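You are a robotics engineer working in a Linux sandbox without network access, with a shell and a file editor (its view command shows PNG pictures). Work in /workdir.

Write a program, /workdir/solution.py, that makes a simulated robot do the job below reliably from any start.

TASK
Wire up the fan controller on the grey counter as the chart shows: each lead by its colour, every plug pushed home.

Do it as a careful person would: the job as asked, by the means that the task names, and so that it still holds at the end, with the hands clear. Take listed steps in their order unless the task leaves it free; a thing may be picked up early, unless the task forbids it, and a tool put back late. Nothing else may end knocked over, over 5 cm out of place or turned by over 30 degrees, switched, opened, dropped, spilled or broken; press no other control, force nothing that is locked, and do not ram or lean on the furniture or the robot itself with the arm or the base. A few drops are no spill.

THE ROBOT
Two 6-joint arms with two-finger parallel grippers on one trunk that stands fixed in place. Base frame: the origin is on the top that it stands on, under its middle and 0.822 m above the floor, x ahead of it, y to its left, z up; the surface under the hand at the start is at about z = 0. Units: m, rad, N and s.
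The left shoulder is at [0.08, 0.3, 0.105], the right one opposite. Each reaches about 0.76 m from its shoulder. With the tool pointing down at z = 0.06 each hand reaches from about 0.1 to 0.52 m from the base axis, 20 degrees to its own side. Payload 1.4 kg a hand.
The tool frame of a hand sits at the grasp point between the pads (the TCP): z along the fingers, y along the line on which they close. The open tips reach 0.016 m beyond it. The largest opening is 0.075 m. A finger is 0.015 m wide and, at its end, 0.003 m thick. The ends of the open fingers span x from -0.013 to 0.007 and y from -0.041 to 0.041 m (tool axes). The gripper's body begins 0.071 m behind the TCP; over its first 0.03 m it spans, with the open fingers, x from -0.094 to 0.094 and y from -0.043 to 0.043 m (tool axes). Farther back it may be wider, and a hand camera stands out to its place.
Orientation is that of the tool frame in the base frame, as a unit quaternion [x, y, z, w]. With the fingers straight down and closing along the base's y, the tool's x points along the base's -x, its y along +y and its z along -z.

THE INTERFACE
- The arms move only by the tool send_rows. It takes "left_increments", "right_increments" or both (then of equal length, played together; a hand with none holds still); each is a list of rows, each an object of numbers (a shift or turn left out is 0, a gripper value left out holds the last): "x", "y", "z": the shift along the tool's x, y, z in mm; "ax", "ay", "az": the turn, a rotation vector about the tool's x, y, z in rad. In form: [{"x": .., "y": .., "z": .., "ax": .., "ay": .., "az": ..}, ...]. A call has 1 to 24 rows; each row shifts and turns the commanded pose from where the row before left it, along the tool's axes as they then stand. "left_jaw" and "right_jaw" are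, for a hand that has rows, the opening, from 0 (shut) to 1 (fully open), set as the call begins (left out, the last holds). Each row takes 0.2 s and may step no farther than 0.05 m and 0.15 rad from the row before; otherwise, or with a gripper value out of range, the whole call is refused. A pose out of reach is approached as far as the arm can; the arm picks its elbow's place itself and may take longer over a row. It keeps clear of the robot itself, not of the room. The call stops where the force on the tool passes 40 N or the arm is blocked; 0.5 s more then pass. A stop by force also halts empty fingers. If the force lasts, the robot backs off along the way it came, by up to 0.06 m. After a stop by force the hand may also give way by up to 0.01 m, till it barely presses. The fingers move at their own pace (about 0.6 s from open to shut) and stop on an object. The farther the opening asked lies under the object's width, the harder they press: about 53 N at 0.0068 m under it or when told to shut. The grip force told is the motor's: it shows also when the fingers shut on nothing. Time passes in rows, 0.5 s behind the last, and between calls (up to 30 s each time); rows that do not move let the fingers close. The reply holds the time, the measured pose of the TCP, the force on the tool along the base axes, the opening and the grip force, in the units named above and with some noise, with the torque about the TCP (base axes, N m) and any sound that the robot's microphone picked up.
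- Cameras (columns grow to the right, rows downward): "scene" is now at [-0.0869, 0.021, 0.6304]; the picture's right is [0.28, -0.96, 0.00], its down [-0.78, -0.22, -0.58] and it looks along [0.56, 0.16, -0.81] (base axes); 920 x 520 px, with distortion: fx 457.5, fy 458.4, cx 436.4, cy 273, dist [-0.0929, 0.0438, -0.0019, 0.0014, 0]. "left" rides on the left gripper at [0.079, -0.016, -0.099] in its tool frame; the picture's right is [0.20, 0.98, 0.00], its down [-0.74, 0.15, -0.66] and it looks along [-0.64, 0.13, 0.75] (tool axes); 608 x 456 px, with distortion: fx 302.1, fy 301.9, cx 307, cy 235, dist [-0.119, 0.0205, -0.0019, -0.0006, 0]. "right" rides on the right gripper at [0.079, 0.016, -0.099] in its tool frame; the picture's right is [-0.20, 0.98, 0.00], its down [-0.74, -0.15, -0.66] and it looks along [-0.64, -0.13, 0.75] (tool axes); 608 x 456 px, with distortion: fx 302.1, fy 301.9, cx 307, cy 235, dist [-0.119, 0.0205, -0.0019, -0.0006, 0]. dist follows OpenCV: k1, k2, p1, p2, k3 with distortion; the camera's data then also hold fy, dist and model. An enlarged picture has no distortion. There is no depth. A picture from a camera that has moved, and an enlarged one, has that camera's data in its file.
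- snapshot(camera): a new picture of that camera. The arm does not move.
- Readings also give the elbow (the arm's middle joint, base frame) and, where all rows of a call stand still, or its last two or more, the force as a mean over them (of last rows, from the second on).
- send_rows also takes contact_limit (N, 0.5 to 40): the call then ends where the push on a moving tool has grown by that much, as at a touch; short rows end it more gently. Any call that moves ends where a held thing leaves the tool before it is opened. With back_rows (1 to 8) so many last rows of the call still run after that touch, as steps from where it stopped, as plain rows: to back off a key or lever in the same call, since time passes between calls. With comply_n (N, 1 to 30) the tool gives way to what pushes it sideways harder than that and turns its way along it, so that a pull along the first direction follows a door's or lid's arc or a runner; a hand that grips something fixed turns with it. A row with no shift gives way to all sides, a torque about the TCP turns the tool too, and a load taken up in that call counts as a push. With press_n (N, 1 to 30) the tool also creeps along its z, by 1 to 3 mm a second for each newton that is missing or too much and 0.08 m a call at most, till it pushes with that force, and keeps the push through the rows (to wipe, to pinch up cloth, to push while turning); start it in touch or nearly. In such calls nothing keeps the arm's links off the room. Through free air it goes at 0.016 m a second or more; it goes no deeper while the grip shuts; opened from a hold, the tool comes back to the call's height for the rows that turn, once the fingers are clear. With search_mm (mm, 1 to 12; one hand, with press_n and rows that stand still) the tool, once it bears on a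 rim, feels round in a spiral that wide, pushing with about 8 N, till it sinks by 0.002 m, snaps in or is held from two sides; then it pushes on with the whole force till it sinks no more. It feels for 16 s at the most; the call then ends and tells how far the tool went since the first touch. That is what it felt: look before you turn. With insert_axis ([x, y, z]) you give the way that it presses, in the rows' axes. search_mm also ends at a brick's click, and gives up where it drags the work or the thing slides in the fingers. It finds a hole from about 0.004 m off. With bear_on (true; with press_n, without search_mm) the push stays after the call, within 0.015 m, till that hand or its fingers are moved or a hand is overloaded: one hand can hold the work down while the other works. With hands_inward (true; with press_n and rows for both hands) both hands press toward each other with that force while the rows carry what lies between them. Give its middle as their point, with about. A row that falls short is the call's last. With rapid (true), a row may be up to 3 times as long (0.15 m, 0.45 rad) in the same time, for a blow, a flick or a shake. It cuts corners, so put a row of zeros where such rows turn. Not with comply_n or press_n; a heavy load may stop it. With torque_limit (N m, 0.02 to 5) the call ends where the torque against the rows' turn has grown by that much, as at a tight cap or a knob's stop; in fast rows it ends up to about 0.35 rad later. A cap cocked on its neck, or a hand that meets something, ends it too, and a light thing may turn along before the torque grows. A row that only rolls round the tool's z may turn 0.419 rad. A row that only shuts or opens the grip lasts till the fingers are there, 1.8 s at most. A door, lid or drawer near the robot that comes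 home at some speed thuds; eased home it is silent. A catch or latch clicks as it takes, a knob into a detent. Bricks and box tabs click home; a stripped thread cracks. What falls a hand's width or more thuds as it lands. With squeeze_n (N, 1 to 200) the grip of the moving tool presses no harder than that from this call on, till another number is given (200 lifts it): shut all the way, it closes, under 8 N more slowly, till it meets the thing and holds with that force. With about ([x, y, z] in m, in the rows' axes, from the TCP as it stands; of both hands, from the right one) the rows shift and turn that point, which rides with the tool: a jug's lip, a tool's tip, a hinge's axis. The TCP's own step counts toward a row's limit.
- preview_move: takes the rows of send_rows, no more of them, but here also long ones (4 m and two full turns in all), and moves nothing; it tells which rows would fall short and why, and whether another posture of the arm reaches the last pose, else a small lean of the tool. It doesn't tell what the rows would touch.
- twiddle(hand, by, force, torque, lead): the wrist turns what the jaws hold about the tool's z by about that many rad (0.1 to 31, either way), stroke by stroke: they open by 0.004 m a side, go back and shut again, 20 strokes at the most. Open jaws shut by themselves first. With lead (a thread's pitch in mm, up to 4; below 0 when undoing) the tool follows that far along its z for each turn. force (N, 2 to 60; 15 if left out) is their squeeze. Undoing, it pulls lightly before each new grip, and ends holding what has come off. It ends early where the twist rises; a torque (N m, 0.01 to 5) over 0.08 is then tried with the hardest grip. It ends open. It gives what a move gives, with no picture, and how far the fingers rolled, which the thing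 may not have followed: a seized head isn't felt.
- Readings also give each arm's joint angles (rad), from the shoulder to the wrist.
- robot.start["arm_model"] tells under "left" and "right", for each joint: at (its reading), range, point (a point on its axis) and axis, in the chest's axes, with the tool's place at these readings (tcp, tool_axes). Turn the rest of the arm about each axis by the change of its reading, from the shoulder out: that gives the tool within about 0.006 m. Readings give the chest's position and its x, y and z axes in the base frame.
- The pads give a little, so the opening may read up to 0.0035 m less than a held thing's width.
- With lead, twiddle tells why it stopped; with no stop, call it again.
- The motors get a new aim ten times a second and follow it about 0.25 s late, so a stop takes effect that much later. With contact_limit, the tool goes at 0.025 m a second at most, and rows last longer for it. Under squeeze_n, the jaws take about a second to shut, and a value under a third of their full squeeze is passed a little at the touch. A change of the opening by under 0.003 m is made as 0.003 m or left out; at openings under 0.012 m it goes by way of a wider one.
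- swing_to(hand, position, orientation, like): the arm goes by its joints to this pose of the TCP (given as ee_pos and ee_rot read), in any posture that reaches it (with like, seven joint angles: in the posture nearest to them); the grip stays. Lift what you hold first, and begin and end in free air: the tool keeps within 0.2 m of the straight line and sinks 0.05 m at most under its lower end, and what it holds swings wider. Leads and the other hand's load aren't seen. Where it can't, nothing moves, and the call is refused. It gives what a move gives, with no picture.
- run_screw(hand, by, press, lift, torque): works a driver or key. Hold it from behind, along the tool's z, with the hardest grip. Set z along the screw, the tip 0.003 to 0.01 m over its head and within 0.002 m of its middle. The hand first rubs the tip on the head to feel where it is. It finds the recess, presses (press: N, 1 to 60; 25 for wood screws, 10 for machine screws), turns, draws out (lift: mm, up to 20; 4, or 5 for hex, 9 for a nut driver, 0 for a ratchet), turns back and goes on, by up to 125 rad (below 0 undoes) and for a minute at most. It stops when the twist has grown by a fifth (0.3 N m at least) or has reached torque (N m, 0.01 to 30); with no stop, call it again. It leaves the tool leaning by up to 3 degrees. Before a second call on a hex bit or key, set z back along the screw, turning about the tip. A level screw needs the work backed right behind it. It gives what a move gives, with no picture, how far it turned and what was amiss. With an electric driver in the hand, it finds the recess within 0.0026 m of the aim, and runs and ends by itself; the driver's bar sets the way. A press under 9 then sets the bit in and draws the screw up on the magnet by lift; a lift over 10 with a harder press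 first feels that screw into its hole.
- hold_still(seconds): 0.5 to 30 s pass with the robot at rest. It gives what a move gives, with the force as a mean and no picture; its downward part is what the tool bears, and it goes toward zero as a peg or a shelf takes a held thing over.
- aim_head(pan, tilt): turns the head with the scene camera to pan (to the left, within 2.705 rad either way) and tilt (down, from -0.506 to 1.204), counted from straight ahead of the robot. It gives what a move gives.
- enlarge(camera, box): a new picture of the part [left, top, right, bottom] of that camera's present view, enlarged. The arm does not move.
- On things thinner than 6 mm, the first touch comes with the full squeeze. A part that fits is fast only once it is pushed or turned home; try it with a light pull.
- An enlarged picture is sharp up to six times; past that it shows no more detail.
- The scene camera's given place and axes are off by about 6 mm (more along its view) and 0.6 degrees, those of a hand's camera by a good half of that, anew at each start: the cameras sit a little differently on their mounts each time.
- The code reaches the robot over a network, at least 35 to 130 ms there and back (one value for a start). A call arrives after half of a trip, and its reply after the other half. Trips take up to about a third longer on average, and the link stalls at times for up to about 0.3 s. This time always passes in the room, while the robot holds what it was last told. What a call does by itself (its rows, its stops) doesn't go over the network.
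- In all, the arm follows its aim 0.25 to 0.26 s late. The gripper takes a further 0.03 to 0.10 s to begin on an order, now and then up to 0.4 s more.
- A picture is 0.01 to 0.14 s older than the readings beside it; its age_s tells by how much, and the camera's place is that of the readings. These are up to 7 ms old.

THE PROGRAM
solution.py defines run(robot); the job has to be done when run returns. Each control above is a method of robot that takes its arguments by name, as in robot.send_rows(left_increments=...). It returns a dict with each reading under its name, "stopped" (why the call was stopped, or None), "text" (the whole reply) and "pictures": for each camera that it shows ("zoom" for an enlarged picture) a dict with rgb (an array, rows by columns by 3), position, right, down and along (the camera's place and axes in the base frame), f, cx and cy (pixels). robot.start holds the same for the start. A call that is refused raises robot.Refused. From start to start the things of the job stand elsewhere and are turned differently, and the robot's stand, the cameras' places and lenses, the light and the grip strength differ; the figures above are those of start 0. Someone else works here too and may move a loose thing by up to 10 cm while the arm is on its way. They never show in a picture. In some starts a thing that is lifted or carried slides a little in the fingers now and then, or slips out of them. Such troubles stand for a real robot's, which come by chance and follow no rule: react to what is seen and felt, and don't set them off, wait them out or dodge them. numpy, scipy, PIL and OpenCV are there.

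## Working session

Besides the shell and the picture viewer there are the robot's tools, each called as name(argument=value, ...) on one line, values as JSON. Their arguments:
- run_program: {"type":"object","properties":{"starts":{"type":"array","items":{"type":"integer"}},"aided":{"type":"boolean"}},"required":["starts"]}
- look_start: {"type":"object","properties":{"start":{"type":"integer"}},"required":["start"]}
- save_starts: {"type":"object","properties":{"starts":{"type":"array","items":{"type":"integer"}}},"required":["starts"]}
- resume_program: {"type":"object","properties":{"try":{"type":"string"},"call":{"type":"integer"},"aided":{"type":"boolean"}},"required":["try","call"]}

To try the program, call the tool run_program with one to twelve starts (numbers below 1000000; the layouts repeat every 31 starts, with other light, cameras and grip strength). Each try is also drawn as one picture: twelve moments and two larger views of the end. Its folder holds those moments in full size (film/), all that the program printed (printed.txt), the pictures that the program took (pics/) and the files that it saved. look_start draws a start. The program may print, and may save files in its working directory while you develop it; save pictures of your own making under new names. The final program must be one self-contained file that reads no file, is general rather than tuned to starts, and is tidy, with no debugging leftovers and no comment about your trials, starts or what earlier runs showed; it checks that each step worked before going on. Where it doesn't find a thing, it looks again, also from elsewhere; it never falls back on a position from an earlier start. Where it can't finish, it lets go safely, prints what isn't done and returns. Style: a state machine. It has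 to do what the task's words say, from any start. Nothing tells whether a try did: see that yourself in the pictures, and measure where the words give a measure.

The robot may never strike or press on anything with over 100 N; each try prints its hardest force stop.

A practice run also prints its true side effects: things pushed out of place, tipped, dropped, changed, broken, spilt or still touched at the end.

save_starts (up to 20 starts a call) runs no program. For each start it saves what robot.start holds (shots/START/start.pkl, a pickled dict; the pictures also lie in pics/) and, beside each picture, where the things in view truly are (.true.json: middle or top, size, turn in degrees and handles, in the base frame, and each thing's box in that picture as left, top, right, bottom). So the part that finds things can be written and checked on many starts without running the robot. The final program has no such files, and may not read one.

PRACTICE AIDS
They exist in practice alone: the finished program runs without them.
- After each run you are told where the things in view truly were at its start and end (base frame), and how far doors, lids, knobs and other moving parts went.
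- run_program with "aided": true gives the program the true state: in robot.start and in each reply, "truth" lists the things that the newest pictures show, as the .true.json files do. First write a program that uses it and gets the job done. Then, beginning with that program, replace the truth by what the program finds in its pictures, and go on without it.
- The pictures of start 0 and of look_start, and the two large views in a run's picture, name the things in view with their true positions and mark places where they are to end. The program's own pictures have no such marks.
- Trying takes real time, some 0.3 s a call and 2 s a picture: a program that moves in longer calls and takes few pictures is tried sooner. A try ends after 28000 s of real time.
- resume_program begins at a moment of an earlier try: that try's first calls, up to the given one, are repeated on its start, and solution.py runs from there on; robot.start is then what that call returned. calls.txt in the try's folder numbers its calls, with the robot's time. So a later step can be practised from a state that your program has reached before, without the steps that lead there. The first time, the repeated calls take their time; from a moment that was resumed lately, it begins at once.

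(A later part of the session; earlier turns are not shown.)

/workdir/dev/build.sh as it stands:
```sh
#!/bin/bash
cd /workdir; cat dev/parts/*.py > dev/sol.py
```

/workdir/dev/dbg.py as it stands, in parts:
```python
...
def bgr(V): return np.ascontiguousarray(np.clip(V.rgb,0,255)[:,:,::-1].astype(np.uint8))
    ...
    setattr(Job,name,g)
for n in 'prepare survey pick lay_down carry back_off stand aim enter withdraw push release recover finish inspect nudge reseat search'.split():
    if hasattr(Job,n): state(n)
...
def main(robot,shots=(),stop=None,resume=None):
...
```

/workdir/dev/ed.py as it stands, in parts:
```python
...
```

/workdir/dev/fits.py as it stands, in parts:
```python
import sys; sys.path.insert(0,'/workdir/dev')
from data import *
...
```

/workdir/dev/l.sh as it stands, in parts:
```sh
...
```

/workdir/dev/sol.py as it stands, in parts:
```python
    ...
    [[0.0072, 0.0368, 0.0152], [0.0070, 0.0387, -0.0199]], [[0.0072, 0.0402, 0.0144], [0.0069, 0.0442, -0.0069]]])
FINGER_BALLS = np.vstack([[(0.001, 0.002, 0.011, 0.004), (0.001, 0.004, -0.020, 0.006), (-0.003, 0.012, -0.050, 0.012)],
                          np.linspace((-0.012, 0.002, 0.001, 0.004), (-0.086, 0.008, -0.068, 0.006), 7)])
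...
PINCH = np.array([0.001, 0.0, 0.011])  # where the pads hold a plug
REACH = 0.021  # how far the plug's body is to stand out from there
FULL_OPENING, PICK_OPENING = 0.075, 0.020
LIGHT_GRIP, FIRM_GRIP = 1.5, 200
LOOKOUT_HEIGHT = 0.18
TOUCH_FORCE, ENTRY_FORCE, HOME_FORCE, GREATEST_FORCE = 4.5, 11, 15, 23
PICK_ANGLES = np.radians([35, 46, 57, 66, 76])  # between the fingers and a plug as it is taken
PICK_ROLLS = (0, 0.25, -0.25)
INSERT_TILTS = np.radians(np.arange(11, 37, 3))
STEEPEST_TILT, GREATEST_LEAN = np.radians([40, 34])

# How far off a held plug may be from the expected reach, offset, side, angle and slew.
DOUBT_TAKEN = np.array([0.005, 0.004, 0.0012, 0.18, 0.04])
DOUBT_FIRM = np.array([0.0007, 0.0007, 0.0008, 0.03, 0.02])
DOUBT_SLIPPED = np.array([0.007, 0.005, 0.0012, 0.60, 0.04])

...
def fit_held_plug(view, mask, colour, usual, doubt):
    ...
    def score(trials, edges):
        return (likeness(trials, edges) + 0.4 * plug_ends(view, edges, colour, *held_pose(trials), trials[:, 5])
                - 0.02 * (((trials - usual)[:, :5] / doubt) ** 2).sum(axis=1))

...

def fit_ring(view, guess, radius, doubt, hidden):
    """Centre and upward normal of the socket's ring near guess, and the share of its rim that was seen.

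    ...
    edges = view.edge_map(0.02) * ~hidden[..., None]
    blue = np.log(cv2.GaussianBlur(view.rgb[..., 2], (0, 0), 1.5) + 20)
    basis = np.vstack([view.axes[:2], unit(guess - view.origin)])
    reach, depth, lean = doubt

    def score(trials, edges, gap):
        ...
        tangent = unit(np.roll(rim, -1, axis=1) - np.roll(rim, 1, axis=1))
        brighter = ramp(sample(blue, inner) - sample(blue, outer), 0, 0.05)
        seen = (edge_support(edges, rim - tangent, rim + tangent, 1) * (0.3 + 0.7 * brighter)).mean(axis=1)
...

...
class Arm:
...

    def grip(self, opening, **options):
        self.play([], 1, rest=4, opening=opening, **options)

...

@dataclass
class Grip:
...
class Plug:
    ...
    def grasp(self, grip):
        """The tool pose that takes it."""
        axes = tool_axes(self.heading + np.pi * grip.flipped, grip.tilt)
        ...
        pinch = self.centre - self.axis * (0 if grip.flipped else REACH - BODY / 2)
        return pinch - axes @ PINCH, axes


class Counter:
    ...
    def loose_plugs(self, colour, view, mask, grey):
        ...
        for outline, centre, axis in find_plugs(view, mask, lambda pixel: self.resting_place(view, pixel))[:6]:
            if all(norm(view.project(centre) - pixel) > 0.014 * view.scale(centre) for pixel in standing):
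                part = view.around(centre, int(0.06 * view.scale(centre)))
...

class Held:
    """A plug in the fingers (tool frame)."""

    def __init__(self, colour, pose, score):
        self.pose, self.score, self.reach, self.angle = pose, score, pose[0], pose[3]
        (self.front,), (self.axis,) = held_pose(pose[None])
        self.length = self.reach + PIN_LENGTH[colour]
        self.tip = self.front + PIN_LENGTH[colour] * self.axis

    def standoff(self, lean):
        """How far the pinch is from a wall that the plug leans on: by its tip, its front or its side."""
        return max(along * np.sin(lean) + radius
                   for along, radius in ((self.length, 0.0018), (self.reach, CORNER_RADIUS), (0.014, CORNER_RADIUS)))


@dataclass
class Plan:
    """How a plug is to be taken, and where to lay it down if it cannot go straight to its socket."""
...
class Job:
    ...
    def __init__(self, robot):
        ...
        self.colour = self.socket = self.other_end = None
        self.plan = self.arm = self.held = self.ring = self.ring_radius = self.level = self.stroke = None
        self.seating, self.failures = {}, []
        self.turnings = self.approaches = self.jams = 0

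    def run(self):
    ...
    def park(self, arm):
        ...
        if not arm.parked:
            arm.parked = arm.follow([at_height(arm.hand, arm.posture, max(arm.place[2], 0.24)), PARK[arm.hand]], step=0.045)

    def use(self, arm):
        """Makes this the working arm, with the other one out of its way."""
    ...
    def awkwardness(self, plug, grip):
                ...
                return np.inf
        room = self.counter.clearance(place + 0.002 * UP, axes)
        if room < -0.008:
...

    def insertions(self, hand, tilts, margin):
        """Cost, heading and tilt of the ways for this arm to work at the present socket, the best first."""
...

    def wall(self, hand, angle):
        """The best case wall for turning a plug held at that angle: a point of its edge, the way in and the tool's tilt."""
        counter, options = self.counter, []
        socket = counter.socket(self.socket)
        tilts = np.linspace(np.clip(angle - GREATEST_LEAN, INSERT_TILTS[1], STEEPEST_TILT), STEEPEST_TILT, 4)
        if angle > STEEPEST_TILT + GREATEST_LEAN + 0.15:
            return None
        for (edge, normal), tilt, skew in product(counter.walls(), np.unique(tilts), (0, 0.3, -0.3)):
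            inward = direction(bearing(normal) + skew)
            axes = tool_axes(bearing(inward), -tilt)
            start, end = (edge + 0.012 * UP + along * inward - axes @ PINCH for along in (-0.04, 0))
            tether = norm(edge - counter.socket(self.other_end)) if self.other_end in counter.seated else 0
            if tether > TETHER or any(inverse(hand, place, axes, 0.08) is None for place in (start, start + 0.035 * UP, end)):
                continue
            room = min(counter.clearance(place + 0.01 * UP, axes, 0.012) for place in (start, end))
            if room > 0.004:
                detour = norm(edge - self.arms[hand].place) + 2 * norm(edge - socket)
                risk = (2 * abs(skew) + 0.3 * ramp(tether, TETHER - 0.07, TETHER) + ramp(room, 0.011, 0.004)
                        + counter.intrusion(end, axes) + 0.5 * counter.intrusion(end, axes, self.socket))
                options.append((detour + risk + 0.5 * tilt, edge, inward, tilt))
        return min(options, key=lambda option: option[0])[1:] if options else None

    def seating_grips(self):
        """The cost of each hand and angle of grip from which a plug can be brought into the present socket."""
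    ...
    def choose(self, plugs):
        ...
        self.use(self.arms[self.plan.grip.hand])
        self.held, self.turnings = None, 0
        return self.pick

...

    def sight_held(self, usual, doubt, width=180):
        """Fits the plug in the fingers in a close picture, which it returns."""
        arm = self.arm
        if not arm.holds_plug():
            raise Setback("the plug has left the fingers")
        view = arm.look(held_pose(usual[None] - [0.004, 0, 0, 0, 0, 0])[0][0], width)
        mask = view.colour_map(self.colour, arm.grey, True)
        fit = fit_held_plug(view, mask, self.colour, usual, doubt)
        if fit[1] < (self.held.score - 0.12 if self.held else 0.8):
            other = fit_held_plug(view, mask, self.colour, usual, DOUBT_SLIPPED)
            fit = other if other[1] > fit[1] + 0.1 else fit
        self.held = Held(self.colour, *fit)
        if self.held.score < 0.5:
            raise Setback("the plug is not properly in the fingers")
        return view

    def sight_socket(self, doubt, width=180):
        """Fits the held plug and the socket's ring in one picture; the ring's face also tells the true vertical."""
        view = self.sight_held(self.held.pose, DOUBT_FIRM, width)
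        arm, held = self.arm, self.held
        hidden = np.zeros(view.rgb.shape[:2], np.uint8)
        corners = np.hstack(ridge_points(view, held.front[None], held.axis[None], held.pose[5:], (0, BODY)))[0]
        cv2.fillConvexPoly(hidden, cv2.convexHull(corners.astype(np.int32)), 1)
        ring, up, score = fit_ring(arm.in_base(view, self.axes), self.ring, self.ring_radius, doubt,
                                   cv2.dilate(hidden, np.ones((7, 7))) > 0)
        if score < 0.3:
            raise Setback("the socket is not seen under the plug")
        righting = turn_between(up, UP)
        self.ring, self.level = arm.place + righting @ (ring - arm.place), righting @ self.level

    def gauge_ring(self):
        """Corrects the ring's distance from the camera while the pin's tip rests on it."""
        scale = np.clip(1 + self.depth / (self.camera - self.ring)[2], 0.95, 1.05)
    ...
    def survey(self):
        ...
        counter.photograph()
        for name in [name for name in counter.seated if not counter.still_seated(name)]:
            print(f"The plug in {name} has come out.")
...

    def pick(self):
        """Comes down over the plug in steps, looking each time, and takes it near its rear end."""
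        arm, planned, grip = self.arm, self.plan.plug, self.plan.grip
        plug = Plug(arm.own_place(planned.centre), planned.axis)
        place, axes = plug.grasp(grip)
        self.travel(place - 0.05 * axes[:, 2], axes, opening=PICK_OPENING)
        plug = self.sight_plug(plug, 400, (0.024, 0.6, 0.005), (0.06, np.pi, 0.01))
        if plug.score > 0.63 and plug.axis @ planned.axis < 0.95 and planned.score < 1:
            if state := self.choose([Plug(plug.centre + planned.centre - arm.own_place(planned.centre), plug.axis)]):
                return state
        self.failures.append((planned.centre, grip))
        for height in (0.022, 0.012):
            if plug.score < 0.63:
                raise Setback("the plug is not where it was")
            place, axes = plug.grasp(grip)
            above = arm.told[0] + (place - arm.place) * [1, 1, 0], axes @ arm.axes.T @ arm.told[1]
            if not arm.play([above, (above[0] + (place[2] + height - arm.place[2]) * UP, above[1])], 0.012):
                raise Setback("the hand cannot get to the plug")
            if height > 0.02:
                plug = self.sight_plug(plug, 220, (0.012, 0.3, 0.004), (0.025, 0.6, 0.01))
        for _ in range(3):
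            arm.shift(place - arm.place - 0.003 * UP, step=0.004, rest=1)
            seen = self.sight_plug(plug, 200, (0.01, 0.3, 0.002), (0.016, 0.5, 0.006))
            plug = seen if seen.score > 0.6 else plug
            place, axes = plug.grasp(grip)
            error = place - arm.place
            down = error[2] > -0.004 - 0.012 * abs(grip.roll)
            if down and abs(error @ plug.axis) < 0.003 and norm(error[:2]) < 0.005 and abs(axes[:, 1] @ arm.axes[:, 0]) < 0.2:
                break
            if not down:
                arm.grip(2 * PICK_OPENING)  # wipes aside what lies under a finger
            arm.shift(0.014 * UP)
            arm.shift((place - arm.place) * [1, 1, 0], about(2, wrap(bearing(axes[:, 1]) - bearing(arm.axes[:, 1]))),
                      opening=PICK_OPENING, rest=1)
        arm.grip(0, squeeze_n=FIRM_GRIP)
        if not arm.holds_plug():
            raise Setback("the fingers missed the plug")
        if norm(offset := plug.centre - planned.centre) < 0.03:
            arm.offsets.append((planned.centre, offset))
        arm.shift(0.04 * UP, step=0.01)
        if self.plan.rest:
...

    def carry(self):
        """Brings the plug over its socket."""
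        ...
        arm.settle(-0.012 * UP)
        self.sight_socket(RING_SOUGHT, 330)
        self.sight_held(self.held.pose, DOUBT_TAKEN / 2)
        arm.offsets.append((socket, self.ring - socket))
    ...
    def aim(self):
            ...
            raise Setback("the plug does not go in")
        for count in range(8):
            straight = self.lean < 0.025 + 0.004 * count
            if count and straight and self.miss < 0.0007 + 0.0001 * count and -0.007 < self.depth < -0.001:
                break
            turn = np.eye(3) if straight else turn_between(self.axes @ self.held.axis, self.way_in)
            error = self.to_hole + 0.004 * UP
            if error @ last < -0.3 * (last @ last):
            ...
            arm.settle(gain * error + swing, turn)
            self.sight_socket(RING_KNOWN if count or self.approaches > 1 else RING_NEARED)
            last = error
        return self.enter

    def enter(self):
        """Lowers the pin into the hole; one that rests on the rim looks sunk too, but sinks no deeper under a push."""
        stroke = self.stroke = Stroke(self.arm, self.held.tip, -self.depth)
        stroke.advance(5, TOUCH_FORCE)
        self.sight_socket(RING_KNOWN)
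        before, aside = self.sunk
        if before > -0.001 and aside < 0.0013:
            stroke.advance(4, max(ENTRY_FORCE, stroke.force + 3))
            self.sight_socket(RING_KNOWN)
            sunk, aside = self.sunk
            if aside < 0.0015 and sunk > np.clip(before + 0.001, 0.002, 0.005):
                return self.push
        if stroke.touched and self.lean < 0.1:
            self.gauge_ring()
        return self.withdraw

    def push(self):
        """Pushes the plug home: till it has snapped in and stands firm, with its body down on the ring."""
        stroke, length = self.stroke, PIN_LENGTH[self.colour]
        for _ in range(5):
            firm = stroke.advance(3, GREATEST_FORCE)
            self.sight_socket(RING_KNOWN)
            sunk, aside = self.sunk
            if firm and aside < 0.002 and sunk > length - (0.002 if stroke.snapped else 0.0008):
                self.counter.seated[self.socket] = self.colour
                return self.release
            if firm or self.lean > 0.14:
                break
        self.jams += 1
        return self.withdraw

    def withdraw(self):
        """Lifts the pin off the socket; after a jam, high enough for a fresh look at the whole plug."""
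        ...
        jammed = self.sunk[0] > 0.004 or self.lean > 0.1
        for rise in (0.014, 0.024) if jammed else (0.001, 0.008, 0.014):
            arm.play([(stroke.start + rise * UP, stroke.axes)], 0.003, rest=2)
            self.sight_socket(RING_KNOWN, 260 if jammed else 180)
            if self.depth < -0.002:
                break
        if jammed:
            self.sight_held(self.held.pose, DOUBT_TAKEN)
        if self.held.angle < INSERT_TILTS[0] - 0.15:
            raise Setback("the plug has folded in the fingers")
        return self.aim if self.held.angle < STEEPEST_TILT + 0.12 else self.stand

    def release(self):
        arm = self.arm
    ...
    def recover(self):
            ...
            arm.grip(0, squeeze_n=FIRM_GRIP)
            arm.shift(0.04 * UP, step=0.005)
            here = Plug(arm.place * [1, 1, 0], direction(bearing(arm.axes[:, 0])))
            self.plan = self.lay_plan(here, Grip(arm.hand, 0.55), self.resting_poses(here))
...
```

```bash
cd /workdir; cp -r dev/parts dev/parts_043; cat > /tmp/e1.py <<'E'
import sys; sys.path.insert(0,'dev')
from ed import *
sub(H,"REACH = 0.021  #","REACH = 0.018  #")
sub(H,"LIGHT_GRIP, FIRM_GRIP = 1.5, 200","LIGHT_GRIP, FIRM_GRIP = 5, 200")
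sub(H,"GREATEST_FORCE = 4.5, 11, 15, 23","GREATEST_FORCE = 4.5, 11, 15, 27")
sub(H,"[35, 46, 57, 66, 76]","[35, 46, 57, 66, 76, 88]")
sub(H,"STEEPEST_TILT, GREATEST_LEAN = np.radians([40, 34])","STEEPEST_TILT, EASY_LEAN, GREATEST_LEAN = np.radians([40, 34, 60])\nOVER_WALL = 0.014  # how high over a wall's edge a plug is held once it stands against it")
sub(H,"FINGER_BALLS = np.vstack([[(0.001, 0.002, 0.011, 0.004), (0.001, 0.004, -0.020, 0.006), (-0.003, 0.012, -0.050, 0.012)],",
 "FINGER_ENDS = lattice([-0.013, 0.007], [-0.012, 0.012], [0.016])  # their corners as they come down round a plug\nFINGER_BALLS = np.vstack([[(0.001, 0.002, 0.011, 0.004), (0.001, 0.004, -0.020, 0.006), (-0.003, 0.012, -0.050, 0.012)],")
sub(H,"FINGER_ENDS = lattice([-0.013, 0.007], [-0.012, 0.012], [0.016])","FINGER_ENDS = np.array(list(product((-0.013, 0.007), (-0.012, 0.012), (0.016,))))")
sub(H,"""DOUBT_TAKEN = np.array([0.005, 0.004, 0.0012, 0.18, 0.04])
DOUBT_FIRM = np.array([0.0007, 0.0007, 0.0008, 0.03, 0.02])
DOUBT_SLIPPED = np.array([0.007, 0.005, 0.0012, 0.60, 0.04])""","""DOUBT_TAKEN = np.array([0.005, 0.004, 0.001, 0.18, 0.025])
DOUBT_FIRM = np.array([0.0007, 0.0007, 0.001, 0.03, 0.025])
DOUBT_SLIPPED = np.array([0.007, 0.005, 0.001, 0.60, 0.025])""")
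sub(V,"(((trials - usual)[:, :5] / doubt) ** 2)","(((trials - usual * [1, 1, 0, 1, 0, 0])[:, :5] / doubt) ** 2)")
sub(W,'''        """The tool pose that takes it."""''','''        """The tool pose that takes it, with the fingers' ends down on what it lies on."""''')
sub(W,"        return pinch - axes @ PINCH, axes\n","""        lowest = ((FINGER_ENDS - PINCH) @ axes[2]).min()
        return pinch - axes @ PINCH - (0 if self.dip else lowest + RADIUS) * UP, axes
""")
sub(W,"> 0.014 * view.scale(centre) for pixel in standing","> 0.024 * view.scale(centre) for pixel in standing")
sub(A,'''    def grip(self, opening''','''    def rise(self, height, step=0.01):
        """Lifts the tool; the hand swings outward where the wrist could not follow otherwise."""
        return self.follow([at_height(self.hand, self.posture, self.told[0][2] + height)], step)

    def lower(self, place):
        """Lowers the tool toward a place in short steps; False if it comes to bear on something."""
        resting, way = self.force[2], place - self.place
        count = int(np.ceil(norm(way) / 0.004))
        for _ in range(count):
            if not self.shift(way / count) or self.force[2] - resting > TOUCH_FORCE:
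                return False
        return True

    def grip(self, opening''')
between(J,"class Held:","@dataclass",'''class Held:
    """A plug in the fingers (tool frame)."""

    def __init__(self, colour, pose, score):
        self.pose, self.score, self.angle = pose, score, pose[3]
        (self.front,), (self.axis,) = held_pose(pose[None])
        self.tip = self.front + PIN_LENGTH[colour] * self.axis
        self.pivot = self.front - (pose[0] + 0.004) * self.axis
        self.length = norm(self.tip - self.pivot)

    def standoff(self, lean):
        """How far the pivot is from a wall that the plug leans on: by its tip, its front or its side."""
        return max(along * np.sin(lean) + radius for along, radius in (
            (self.length, 0.0018), (norm(self.front - self.pivot), CORNER_RADIUS), (OVER_WALL, CORNER_RADIUS)))


''')
sub(J,"PARK[arm.hand]], step=0.045)\n","PARK[arm.hand]], step=0.045)\n            arm.told = arm.place, arm.axes\n")
between(J,"        room = self.counter.clearance(place + 0.002 * UP, axes)","    def insertions",'''        room = self.counter.clearance(place, axes)
        if room < -0.008:
            return np.inf
        cramped = 1.2 * ramp(room, 0.008, -0.002) + 70 * max(-room, 0) + 0.8 * ramp(joints[2], 2.45, 2.65)
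        return cramped + 2.4 * abs(grip.roll) + self.counter.intrusion(place, axes)

''')
between(J,"    def wall(self","    def seating_grips",'''    def wall(self, hand, angle):
        """The best case wall for standing up a plug held at that angle: a point of its edge, the way in, two tool tilts."""
        counter, options = self.counter, []
        socket, least = counter.socket(self.socket), max(self.least_angle(hand), INSERT_TILTS[2])
        for (edge, normal), last, skew in product(counter.walls(), (least, least + 0.1, least + 0.2), (0, 0.3, -0.3)):
            inward, first = direction(bearing(normal) + skew), max(min(angle - EASY_LEAN, STEEPEST_TILT), last)
            height = OVER_WALL - 0.033 * (1 - np.cos(angle - first))
            poses = [(edge + up * UP - back * inward - axes @ PINCH, axes) for up, back, tilt in (
                (height + 0.035, 0.05, first), (height, 0.045, first), (height, 0.02, first), (OVER_WALL, 0, last))
                     for axes in [tool_axes(bearing(inward), -tilt)]]
            tether = norm(edge - counter.socket(self.other_end)) if self.other_end in counter.seated else 0
            if tether > TETHER or angle - first > GREATEST_LEAN or any(inverse(hand, *pose, 0.08) is None for pose in poses):
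                continue
            room = min(counter.clearance(place + 0.004 * UP, axes, 0.012) for place, axes in poses[1:])
            if room > 0.004:
                detour = norm(edge - self.arms[hand].place) + 2 * norm(edge - socket)
                risk = (2 * abs(skew) + 0.3 * ramp(tether, TETHER - 0.07, TETHER) + ramp(room, 0.011, 0.004)
                        + counter.intrusion(*poses[2]) + 0.5 * counter.intrusion(*poses[2], self.socket))
                options.append((detour + risk + 1.5 * last, edge, inward, first, last))
        return min(options, key=lambda option: option[0])[1:] if options else None

''')
between(J,"    def sight_held(self","    def gauge_ring",'''    def sight_held(self, usual, doubt, width=180):
        """Fits the plug in the fingers in a close picture, which it returns."""
        arm = self.arm
        if not arm.holds_plug():
            raise Setback("the plug has left the fingers")
        view = arm.look(held_pose(usual[None] - [0.004, 0, 0, 0, 0, 0])[0][0], width)
        mask = view.colour_map(self.colour, arm.grey, True)
        fit = fit_held_plug(view, mask, self.colour, usual, doubt)
        if fit[1] < (self.held.score - 0.12 if self.held else 0.8):
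            other = fit_held_plug(view, mask, self.colour, usual, DOUBT_SLIPPED)
            fit = other if other[1] > max(fit[1] + 0.12, 0.72) else fit
        if fit[1] > 0.55:
            self.held = Held(self.colour, *fit)
        elif doubt is not DOUBT_FIRM:
            raise Setback("the plug is not properly in the fingers")
        return view

    def sight_socket(self, doubt, width=180):
        """Fits the held plug and the socket's ring, whose face also tells the true vertical; False if the ring is hidden."""
        view = self.sight_held(self.held.pose, DOUBT_FIRM, width)
        arm, held = self.arm, self.held
        hidden = np.zeros(view.rgb.shape[:2], np.uint8)
        corners = np.hstack(ridge_points(view, held.front[None], held.axis[None], held.pose[5:], (0, BODY)))[0]
        cv2.fillConvexPoly(hidden, cv2.convexHull(corners.astype(np.int32)), 1)
        ring, up, score = fit_ring(arm.in_base(view, self.axes), self.ring, self.ring_radius, doubt,
                                   cv2.dilate(hidden, np.ones((7, 7))) > 0, arm.grey)
        if score > 0.3:
            righting = turn_between(up, UP)
            self.ring, self.level = arm.place + righting @ (ring - arm.place), righting @ self.level
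        return score > 0.3

''')
between(J,"    def pick(self):","    def carry(self):",'''    def pick(self):
        """Comes down over the plug in steps, looking each time, and takes it near its rear end."""
        arm, planned, grip = self.arm, self.plan.plug, self.plan.grip
        expected = Plug(arm.own_place(planned.centre), planned.axis)
        place, axes = expected.grasp(grip)
        self.travel(place - 0.05 * axes[:, 2], axes, opening=PICK_OPENING)
        plug = self.sight_plug(expected, 400, (0.024, 0.6, 0.005), (0.06, np.pi, 0.01))
        shift = plug.centre - expected.centre
        found = Plug(planned.centre + shift * (norm(shift) > 0.018), plug.axis)
        awkward = self.awkwardness(found, grip) > self.awkwardness(planned, grip) + 0.3
        if plug.score > 0.63 and planned.score < 1 and (awkward or plug.axis @ planned.axis < 0.95):
            if state := self.choose([found]):
                return state
        self.failures.append((planned.centre, grip))
        for height, width in ((0.022, 220), (0.012, 200), (0.012, 200), (0.012, 200)):
            if plug.score < 0.63:
                raise Setback("the plug is not where it was")
            place, axes = plug.grasp(grip)
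            above = arm.told[0] + (place - arm.place) * [1, 1, 0], axes @ arm.axes.T @ arm.told[1]
            if not arm.play([above, (above[0] + (place[2] + height - arm.place[2]) * UP, above[1])], 0.012,
                            rest=1, opening=PICK_OPENING):
                raise Setback("the hand cannot get to the plug")
            if height < 0.02:
                arm.lower(place - 0.004 * UP)
            seen = self.sight_plug(plug, width, (0.012, 0.3, 0.003), (0.025, 0.6, 0.008))
            plug = seen if seen.score > 0.6 or height > 0.02 else plug
            if height < 0.02:
                error = plug.grasp(grip)[0] - arm.place
                if error[2] > -0.0035 and abs(error @ plug.axis) < 0.0035 and norm(error[:2]) < 0.006:
                    break
                if -0.013 < error[2] < -0.0035:
                    arm.grip(2 * PICK_OPENING)  # wipes aside what lies under a finger
                arm.shift(0.014 * UP)
        else:
            raise Setback("the fingers do not get down round the plug")
        arm.grip(0, squeeze_n=FIRM_GRIP)
        if not arm.holds_plug():
            raise Setback("the fingers missed the plug")
        if norm(offset := plug.centre - planned.centre) < 0.03:
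            arm.offsets.append((planned.centre, offset))
        arm.rise(0.04)
        if self.plan.rest:
            return self.lay_down
        self.sight_held(np.array([REACH - 0.001, -0.004, 0, np.pi / 2 - grip.tilt - plug.dip, 0, 0]), DOUBT_TAKEN)
        return self.stand

    def lay_down(self):
        """Puts the plug where a hand can take it for seating."""
        arm, plan = self.arm, self.plan
        place, axes = plan.rest.grasp(replace(plan.grip, roll=0))
        place = arm.own_place(place)
        self.travel(place + 0.04 * UP, axes)
        arm.lower(place)
        arm.grip(PICK_OPENING)
        arm.rise(0.05)
        return self.survey

    def stand(self):
        """Brings the plug's tip against a case's wall, unless the plug stands upright enough in the fingers."""
        arm, held = self.arm, self.held
        if not (0.010 < held.pose[0] < 0.027 and abs(held.pose[1] + 0.003) < 0.009):
            raise Setback("the plug sits badly in the fingers")
        if held.angle < min(self.least_angle(arm.hand) + 0.35 + 0.07 * self.turnings, STEEPEST_TILT + 0.04):
            return self.carry
        self.turnings += 1
        self.fixture = self.wall(arm.hand, held.angle)
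        if self.turnings > 4 or not self.fixture:
            raise Setback("the plug cannot be stood up in the fingers")
        edge, inward, tilt, _ = self.fixture
        axes, lean = tool_axes(bearing(inward), -tilt), held.angle - tilt
        place = (arm.own_place(edge) + (OVER_WALL - held.length * (1 - np.cos(lean))) * UP
                 - (held.standoff(lean) + 0.012 + 0.006 * self.turnings) * inward - axes @ held.pivot)
        self.travel(place + 0.035 * UP, axes)
        arm.shift(-0.015 * UP, rest=1)
        if not arm.lower(place):
            arm.rise(0.03)
            self.sight_held(held.pose, DOUBT_TAKEN)
            return self.stand
        return self.swing

    def swing(self):
        """Leads the hand over the plug's tip in a light grip, so that the wall swings the plug upright."""
        arm, held = self.arm, self.held
        _, inward, first, last = self.fixture
        lean, slack = held.angle - first, arm.told[0] - arm.place
        for count in range(7):
            before = arm.place + arm.axes @ held.tip
            arm.shift(0.007 * inward, step=0.004, rest=1)
            if count and (arm.place + arm.axes @ held.tip - before) @ inward < 0.003:
                break
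            start = arm.told[0] + arm.told[1] @ held.pivot
            slack = start - arm.place - arm.axes @ held.pivot
        touching = (arm.place + arm.axes @ held.tip) @ inward - held.length * np.sin(lean)
        start += (touching + (slack - start) @ inward - 0.002) * inward
        way = []
        for part in np.linspace(0, 1, 6):
            axes, left = tool_axes(bearing(inward), -first + part * (first - last)), lean * (1 - part)
            way.append((start + (held.standoff(lean) - held.standoff(left)) * inward
                        + held.length * (np.cos(left) - np.cos(lean)) * UP - axes @ held.pivot, axes))
        arm.play(way[:1], 0.004)
        arm.grip(0, squeeze_n=LIGHT_GRIP)
        arm.play(way[1:], 0.003, rest=2)
        for _ in range(3):
            missing = touching + held.standoff(lean) - held.standoff(0) - (arm.place + arm.axes @ held.pivot) @ inward
            if missing > 0.001:
                arm.shift(missing * inward, step=0.002, rest=2)
        arm.grip(0, squeeze_n=FIRM_GRIP)
        clear = arm.told[0] - 0.012 * inward
        arm.play([(clear, axes), (clear + 0.035 * UP, axes)], 0.01)
        self.sight_held(held.pose + [0.002, -0.002, 0, last + 0.1 - held.angle, 0, 0], DOUBT_TAKEN)
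        return self.stand

''')
sub(J,"self.plan = self.arm = self.held = self.ring","self.plan = self.arm = self.held = self.fixture = self.ring")
sub(J,"""        self.sight_socket(RING_SOUGHT, 330)
""","""        if not self.sight_socket(RING_SOUGHT, 330):
            raise Setback("the socket is not seen under the plug")
""")
sub(J,"""            self.sight_socket(RING_KNOWN if count or self.approaches > 1 else RING_NEARED)
""","""            if not self.sight_socket(RING_KNOWN if count or self.approaches > 1 else RING_NEARED):
                return self.carry
""")
sub(J,"        self.approaches = self.jams = 0\n        ways","        self.jams = 0\n        ways")
sub(J,"        self.held, self.turnings = None, 0\n","        self.held, self.turnings, self.approaches = None, 0, 0\n")
between(J,"    def enter(self):","    def withdraw(self):",'''    def enter(self):
        """Lowers the pin into the hole; one that rests on the rim looks sunk too, but sinks no deeper under a push."""
        stroke = self.stroke = Stroke(self.arm, self.held.tip, -self.depth)
        stroke.advance(5, TOUCH_FORCE)
        seen = self.sight_socket(RING_KNOWN)
        before, aside = self.sunk
        if not seen or before > -0.001 and aside < 0.0013:
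            stroke.advance(4, max(ENTRY_FORCE, stroke.force + 3))
            seen &= self.sight_socket(RING_KNOWN)
            sunk, aside = self.sunk
            if not seen or stroke.snapped or aside < 0.0015 and sunk > np.clip(before + 0.001, 0.002, 0.005):
                return self.push
        if stroke.touched and self.lean < 0.1:
            self.gauge_ring()
        return self.withdraw

    def push(self):
        """Pushes the plug home: till it has snapped in, or its body is down on the ring, and it stands firm."""
        stroke = self.stroke
        for _ in range(6):
            firm = stroke.advance(3, GREATEST_FORCE)
            if firm and (stroke.snapped or self.sight_socket(RING_KNOWN)
                         and self.sunk[0] > PIN_LENGTH[self.colour] - 0.0008 and self.sunk[1] < 0.001):
                self.counter.seated[self.socket] = self.colour
                return self.release
            if firm or not stroke.snapped and self.sight_socket(RING_KNOWN) and self.lean > 0.14:
                break
        self.jams += 1
        return self.withdraw

''')
sub(J,"""            self.sight_socket(RING_KNOWN, 260 if jammed else 180)
            if self.depth < -0.002:
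""","""            if self.sight_socket(RING_NEARED if jammed else RING_KNOWN, 260 if jammed else 180) and self.depth < -0.002:
""")
sub(J,"            arm.shift(0.04 * UP, step=0.005)\n","            arm.rise(0.04, 0.005)\n")
sub(J,"""squeeze_n=FIRM_GRIP)
        arm.shift(0.04 * UP, step=0.01)
        return self.survey""","""squeeze_n=FIRM_GRIP)
        arm.rise(0.04)
        return self.survey""")
sub(V,"def fit_ring(view, guess, radius, doubt, hidden):","def fit_ring(view, guess, radius, doubt, hidden, grey):")
sub(V,"""    blue = np.log(cv2.GaussianBlur(view.rgb[..., 2], (0, 0), 1.5) + 20)
""","""    smooth = cv2.GaussianBlur((view.rgb * grey.mean() / grey).astype(np.float32), (0, 0), 1.5) + 20
    pale, plain = np.log(smooth.min(axis=2)), ramp(smooth.min(axis=2) / smooth.max(axis=2), 0.55, 0.75)
""")
sub(V,"ramp(sample(blue, inner) - sample(blue, outer), 0, 0.05)","ramp(sample(pale, inner) - sample(pale, outer), 0, 0.05) * sample(plain, inner)")
sub(D,"stand aim","stand swing aim")
E
python /tmp/e1.py && sh dev/build.sh
cat > /tmp/r2.py <<'E'
import sys; sys.path.insert(0,'/workdir/dev')
from fits import *
import sol
fs=sorted(glob.glob('/workdir/runs/043*/fits/*_ring.pkl'))
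out=[]
for f in fs:
    view,grey,colour,args,r=fitf(f)
    hf=f.replace('_ring','_held'); hv,_,_,_,(p,s)=fitf(hf)
    hidden=np.zeros(view.rgb.shape[:2],np.uint8); fr,ax=held_pose(p[None])
    cv2.fillConvexPoly(hidden,cv2.convexHull(np.hstack(ridge_points(hv,fr,ax,p[5:],(0,BODY)))[0].astype(np.int32)),1)
    n=fit_ring(view,*args,cv2.dilate(hidden,np.ones((7,7)))>0,grey)
    d=norm(view.project(n[0])-view.project(r[0]))/view.scale(r[0])*1000; out.append((r[2],n[2],d))
    if d>0.7 or abs(n[2]-r[2])>0.1 or n[2]<0.4: print(f[-27:],'%.2f %.2f %.1f'%out[-1])
print(len(out),np.mean(out,axis=0))
E
time python /tmp/r2.py
```

```text
3_start0/fits/0367_ring.pkl 0.33 0.35 6.2
3_start0/fits/0369_ring.pkl 0.20 0.22 9.3
3_start0/fits/0737_ring.pkl 0.34 0.26 41.0
3_start0/fits/0944_ring.pkl 0.18 0.10 13.2
3_start4/fits/0165_ring.pkl 0.51 0.52 12.2
3_start4/fits/0169_ring.pkl 0.31 0.31 0.1
3_start4/fits/0175_ring.pkl 0.25 0.18 16.4
3_start4/fits/0815_ring.pkl 0.15 0.15 0.0
3_start4/fits/0886_ring.pkl 0.13 0.12 2.9
3_start4/fits/1120_ring.pkl 0.18 0.15 3.4
211 [0.7  0.69 0.5 ]
real	0m27.561s
user	0m31.383s
sys	0m2.605s
```

```bash
cd /workdir; python dev/w.py 043_start4 4 390 held 162-175 886; W=110 sh dev/l.sh 043_start4 158 175 | grep ring | cut -c1-120
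```

```text
/workdir/runs/043_start4 6
 161  224  161   ring 0.92 moved [ 4.2 -1.1  1.1] to_hole [ 21.6   9.6 -25.7] plug [24.8 15.9]
 165  232  168   ring 0.51 moved [ 7.3 -1.3 -0.2] to_hole [ 6.8 -3.2 -6. ] plug [-0.2 -0.5]
 167  234  170   ring 0.54 moved [ 2.4 -2.9 -0.1] to_hole [ 1.4 -3.7 -7. ] plug [-1.3 -1. ]
 169  236  173   ring 0.31 moved [-0.2 -0.1 -0.2] to_hole [ 0.6  0.4 -2. ] plug [-0.6 -1.4]
 175  241  177   ring 0.25 moved [ 2.8 -9.9  3.3] to_hole [  0.2 -12.4   4.6] plug [-1.6 -2.2]
```

View /workdir/view/m0.png

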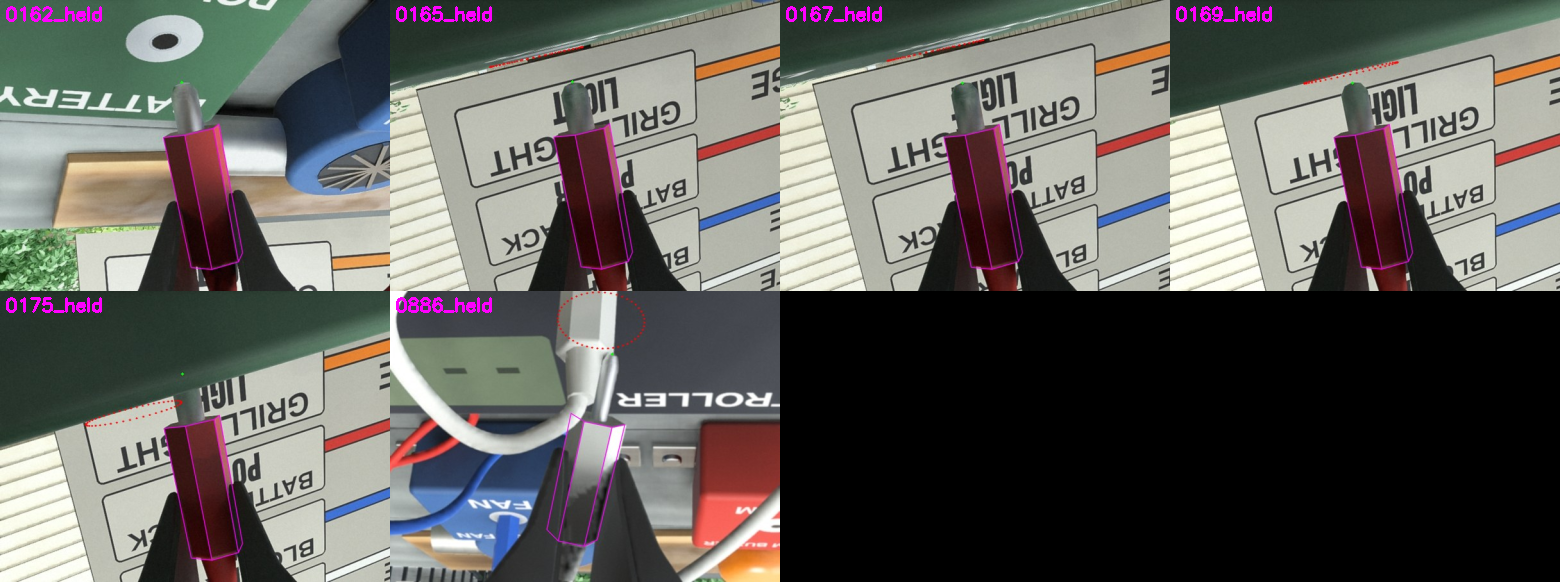

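```bash
cd /workdir; cat > /tmp/e2.py <<'E'
import sys; sys.path.insert(0,'dev')
from ed import *
sub(J,"""        for count in range(8):
            straight =""","""        for count in range(8):
            if self.held.angle > STEEPEST_TILT + 0.1:
                return self.stand
            if self.held.angle < INSERT_TILTS[0] - 0.15:
                raise Setback("the plug has folded in the fingers")
            straight =""")
between(J,"        for rise in (0.014, 0.024) if jammed","    def release(self):",'''        for rise in (0.014, 0.024) if jammed else (0.001, 0.008, 0.014):
            arm.play([(stroke.start + rise * UP, stroke.axes)], 0.003, rest=2)
            if self.sight_socket(*(RING_SOUGHT, 280) if jammed else (RING_KNOWN,)) and self.depth < -0.002:
                break
        if jammed:
            self.sight_held(self.held.pose, DOUBT_TAKEN)
        return self.aim

''')
E
python /tmp/e2.py; sh dev/build.sh
cat > /tmp/r3.py <<'E'
import sys; sys.path.insert(0,'/workdir/dev')
from fits import *
from mont import *
ims=[];lab=[]
for run,ns in (('043_start4',(20,670,1460)),('043_start0',(20,631,1040))):
  for n in ns:
    fs=sorted(int(f.split('/')[-1][:-4]) for f in glob.glob('/workdir/runs/%s/st/[0-9]*.pkl'%run)); n=min(f for f in fs if f>=n)
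    c,d=counter_at(run,n)
    for name in ('controller ALARM','buzzer ALARM'):
        body=c.socket(name)+lattice([-0.003,0.003],[-0.003,0,0.003],np.linspace(0.012,0.028,5))
        part=c.view.around(body[15],45); v=sample(part.rgb/c.grey,part.project(body)).min(axis=1)
        im=cv2.resize(bgr(part),None,fx=2.8,fy=2.8)
        for u in part.project(body): cv2.circle(im,tuple(((u+.5)*2.8).astype(int)),1,(255,0,255),-1)
        ims.append(im); lab.append('%.2f %.2f'%(np.median(v),(v>0.55).mean()))
mont(ims,6,1,'/workdir/view/m0.png',lab)
E
python /tmp/r3.py
```

```text
(no output)
```

View /workdir/view/m0.png

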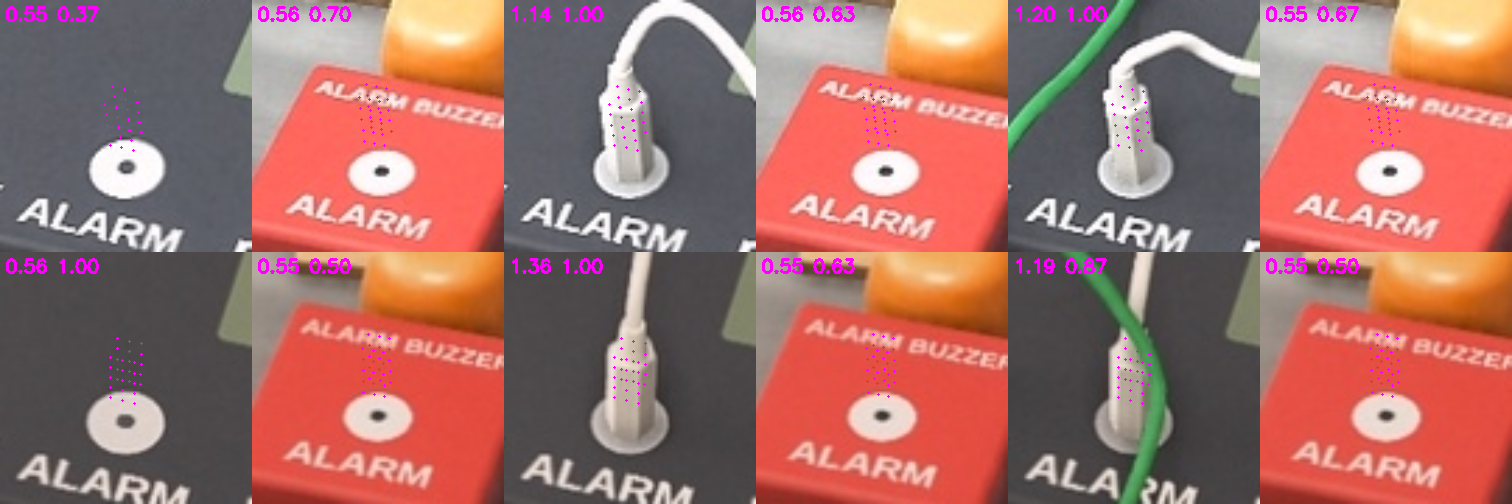

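```bash
cd /workdir; cat > /tmp/e3.py <<'E'
import sys; sys.path.insert(0,'dev')
from ed import *
between(V,"def fit_panel(view):","    layout = np.array",'''def ring_likeness(view, xs, ys):
    """How much each place of a millimetre grid on the cases' tops looks like an empty socket (0 to 1)."""
    top_view = sample(view.rgb.min(axis=2), view.project(np.stack(np.broadcast_arrays(xs[:, None], ys, TOP), axis=-1)))
    radius = np.hypot(*np.mgrid[-13:14, -13:14]) / 1000
    ring = (ramp(radius, RING_RADIUS + 0.0007, RING_RADIUS - 0.0007) * ramp(radius, 0.001, 0.004)).astype(np.float32)
    return np.maximum(np.pad(cv2.matchTemplate(top_view, ring, cv2.TM_CCOEFF_NORMED), 13), 0) ** 2


def fit_panel(view):
    """Place of the controller's middle socket, the turn of the panel and the fit's score, from the scene picture."""
    step = 0.001
    xs, ys = np.arange(0.15, 0.72, step), np.arange(-0.45, 0.70, step)
    likeness = ring_likeness(view, xs, ys)
''')
between(W,"    def still_seated(self","    def clutter(self",'''    def emptiness(self, name):
        """How much that socket looks like a bare ring round a hole."""
        return ring_likeness(self.view, *self.socket(name)[:2, None] + np.arange(-17, 18) / 1000).max()

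''')
E
python /tmp/e3.py; sh dev/build.sh
cat > /tmp/r4.py <<'E'
import sys; sys.path.insert(0,'/workdir/dev')
from fits import *
S={};E={}
for run in ('043_start4','043_start0'):
    fs=sorted(int(f.split('/')[-1][4:-4]) for f in glob.glob('/workdir/runs/%s/st/view*.pkl'%run))
    for n in fs[::3]:
        c,d=counter_at(run,n)
        for name in SOCKETS:
            seated=name in c.seated or (name=='controller ALARM' and n>(665 if run[-1]=='4' else 625))
            (S if seated else E).setdefault(name,[]).append(c.emptiness(name))
for name in SOCKETS: print('%-18s'%name,'seated',np.percentile(S.get(name,[0]),[0,50,100]),'empty',np.percentile(E[name],[0,20,50,100]))
E
python /tmp/r4.py
```

```text
controller PIT     seated [0. 0. 0.] empty [0.64 0.94 0.94 0.97]
controller MEAT    seated [0.09 0.18 0.26] empty [0.45 0.93 0.94 0.95]
controller ALARM   seated [0.13 0.48 0.55] empty [0.82 0.94 0.94 0.96]
controller FAN     seated [0.16 0.3  0.31] empty [0.93 0.93 0.94 0.97]
controller POWER   seated [0.12 0.25 0.29] empty [0.9  0.93 0.93 0.95]
hub PIT            seated [0. 0. 0.] empty [0.93 0.93 0.93 0.94]
hub MEAT           seated [0. 0. 0.] empty [0.91 0.91 0.92 0.94]
buzzer ALARM       seated [0. 0. 0.] empty [0.93 0.93 0.94 0.96]
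blower FAN         seated [0.02 0.26 0.28] empty [0.89 0.9  0.92 0.92]
battery POWER      seated [0.18 0.19 0.2 ] empty [0.89 0.89 0.91 0.93]
battery LIGHT      seated [0. 0. 0.] empty [0.49 0.9  0.9  0.93]
grill LIGHT        seated [0. 0. 0.] empty [0.   0.   0.01 0.03]
```

```bash
cd /workdir; cat > /tmp/r5.py <<'E'
import sys; sys.path.insert(0,'/workdir/dev')
from fits import *
from mont import *
ims=[]
for run in ('043_start4','043_start0'):
    fs=sorted(int(f.split('/')[-1][4:-4]) for f in glob.glob('/workdir/runs/%s/st/view*.pkl'%run))
    c,d=counter_at(run,fs[0]); p=c.socket('grill LIGHT'); print(p,c.view.project(p),c.view.rgb.shape)
    part=c.view.around(p,80); im=cv2.resize(bgr(part),None,fx=2.5,fy=2.5)
    for u in part.project(ring_points(p[None],np.zeros((1,2)),RING_RADIUS,12))[0]: cv2.circle(im,tuple(((u+.5)*2.5).astype(int)),1,(255,0,255),-1)
    ims.append(im)
mont(ims,2,1,'/workdir/view/m0.png',['a','b'])
E
python /tmp/r5.py
```

```text
[ 0.52 -0.14  0.04] [1349.84  252.27] (1019, 1733, 3)
[ 0.53 -0.23  0.04] [1474.54  273.35] (1018, 1740, 3)
```

View /workdir/view/m0.png

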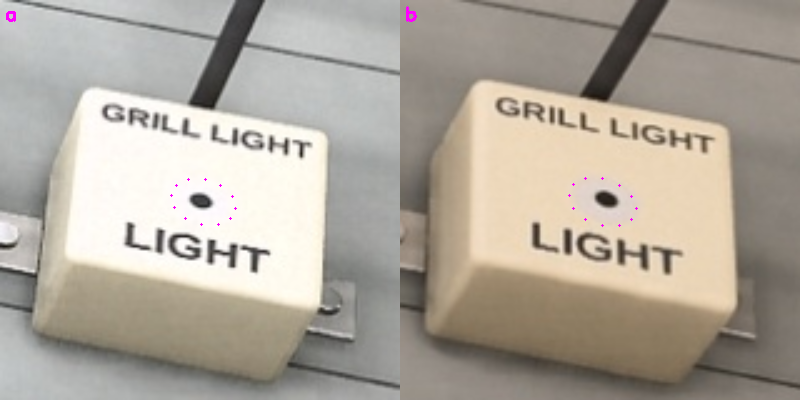

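```bash
cd /workdir; cat > /tmp/e4.py <<'E'
import sys; sys.path.insert(0,'dev')
from ed import *
between(V,"def ring_likeness(view","    layout = np.array",'''def fit_panel(view):
    """Place of the controller's middle socket, the turn of the panel and the fit's score, from the scene picture."""
    step = 0.001
    xs, ys = np.arange(0.15, 0.72, step), np.arange(-0.45, 0.70, step)
    plane = np.stack(np.broadcast_arrays(xs[:, None], ys, TOP), axis=-1)
    top_view = sample(view.rgb.min(axis=2), view.project(plane))
    radius = np.hypot(*np.mgrid[-13:14, -13:14]) * step
    ring = (ramp(radius, RING_RADIUS + 0.0007, RING_RADIUS - 0.0007) * ramp(radius, 0.001, 0.004)).astype(np.float32)
    likeness = np.maximum(np.pad(cv2.matchTemplate(top_view, ring, cv2.TM_CCOEFF_NORMED), 13), 0) ** 2
''')
between(W,"    def emptiness(self","    def clutter(self",'''    def emptiness(self, name):
        """How much brighter than its hole that socket's ring looks all round; a plug hides the hole."""
        middles = self.socket(name) + lattice(*[np.linspace(-0.004, 0.004, 9)] * 2, [0])
        rings = ring_points(middles, np.zeros((len(middles), 2)), 0.006, 16)
        holes, rings = (sample(self.view.rgb, self.view.project(points)).min(axis=-1) for points in (middles, rings))
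        return (rings.min(axis=1) / (holes + 10)).max()

''')
sub(J,"if not counter.still_seated(name)]","if counter.emptiness(name) > 1.7]")
E
python /tmp/e4.py; sh dev/build.sh; python /tmp/r4.py
```

```text
controller PIT     seated [0. 0. 0.] empty [1.55 2.43 2.79 5.79]
controller MEAT    seated [0.89 1.06 1.1 ] empty [2.26 2.33 2.93 3.12]
controller ALARM   seated [0.9  1.04 1.14] empty [2.39 2.42 2.51 2.86]
controller FAN     seated [0.78 0.83 0.98] empty [2.5  2.51 2.55 2.73]
controller POWER   seated [0.8  0.98 1.29] empty [2.36 2.38 2.39 4.34]
hub PIT            seated [0. 0. 0.] empty [2.57 2.61 2.63 2.78]
hub MEAT           seated [0. 0. 0.] empty [2.4  2.49 2.81 3.4 ]
buzzer ALARM       seated [0. 0. 0.] empty [3.42 3.54 3.87 4.42]
blower FAN         seated [0.83 0.9  1.18] empty [4.18 4.27 5.01 5.32]
battery POWER      seated [0.87 0.93 1.03] empty [2.6  2.76 3.56 4.5 ]
battery LIGHT      seated [0. 0. 0.] empty [1.1  3.01 3.36 3.78]
grill LIGHT        seated [0. 0. 0.] empty [4.32 4.45 5.18 7.51]
```

```bash
cd /workdir; cat > solution.py <<'E'
import sys; sys.path.insert(0,'/workdir/dev')
import dbg,sol
sol.WIRING.insert(0,sol.WIRING.pop())
def run(robot): dbg.main(robot,shots=('release',),stop=lambda j,n:sum(j.attempts.values())>=5 and n=='survey')
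E
```

```text
(no output)
```

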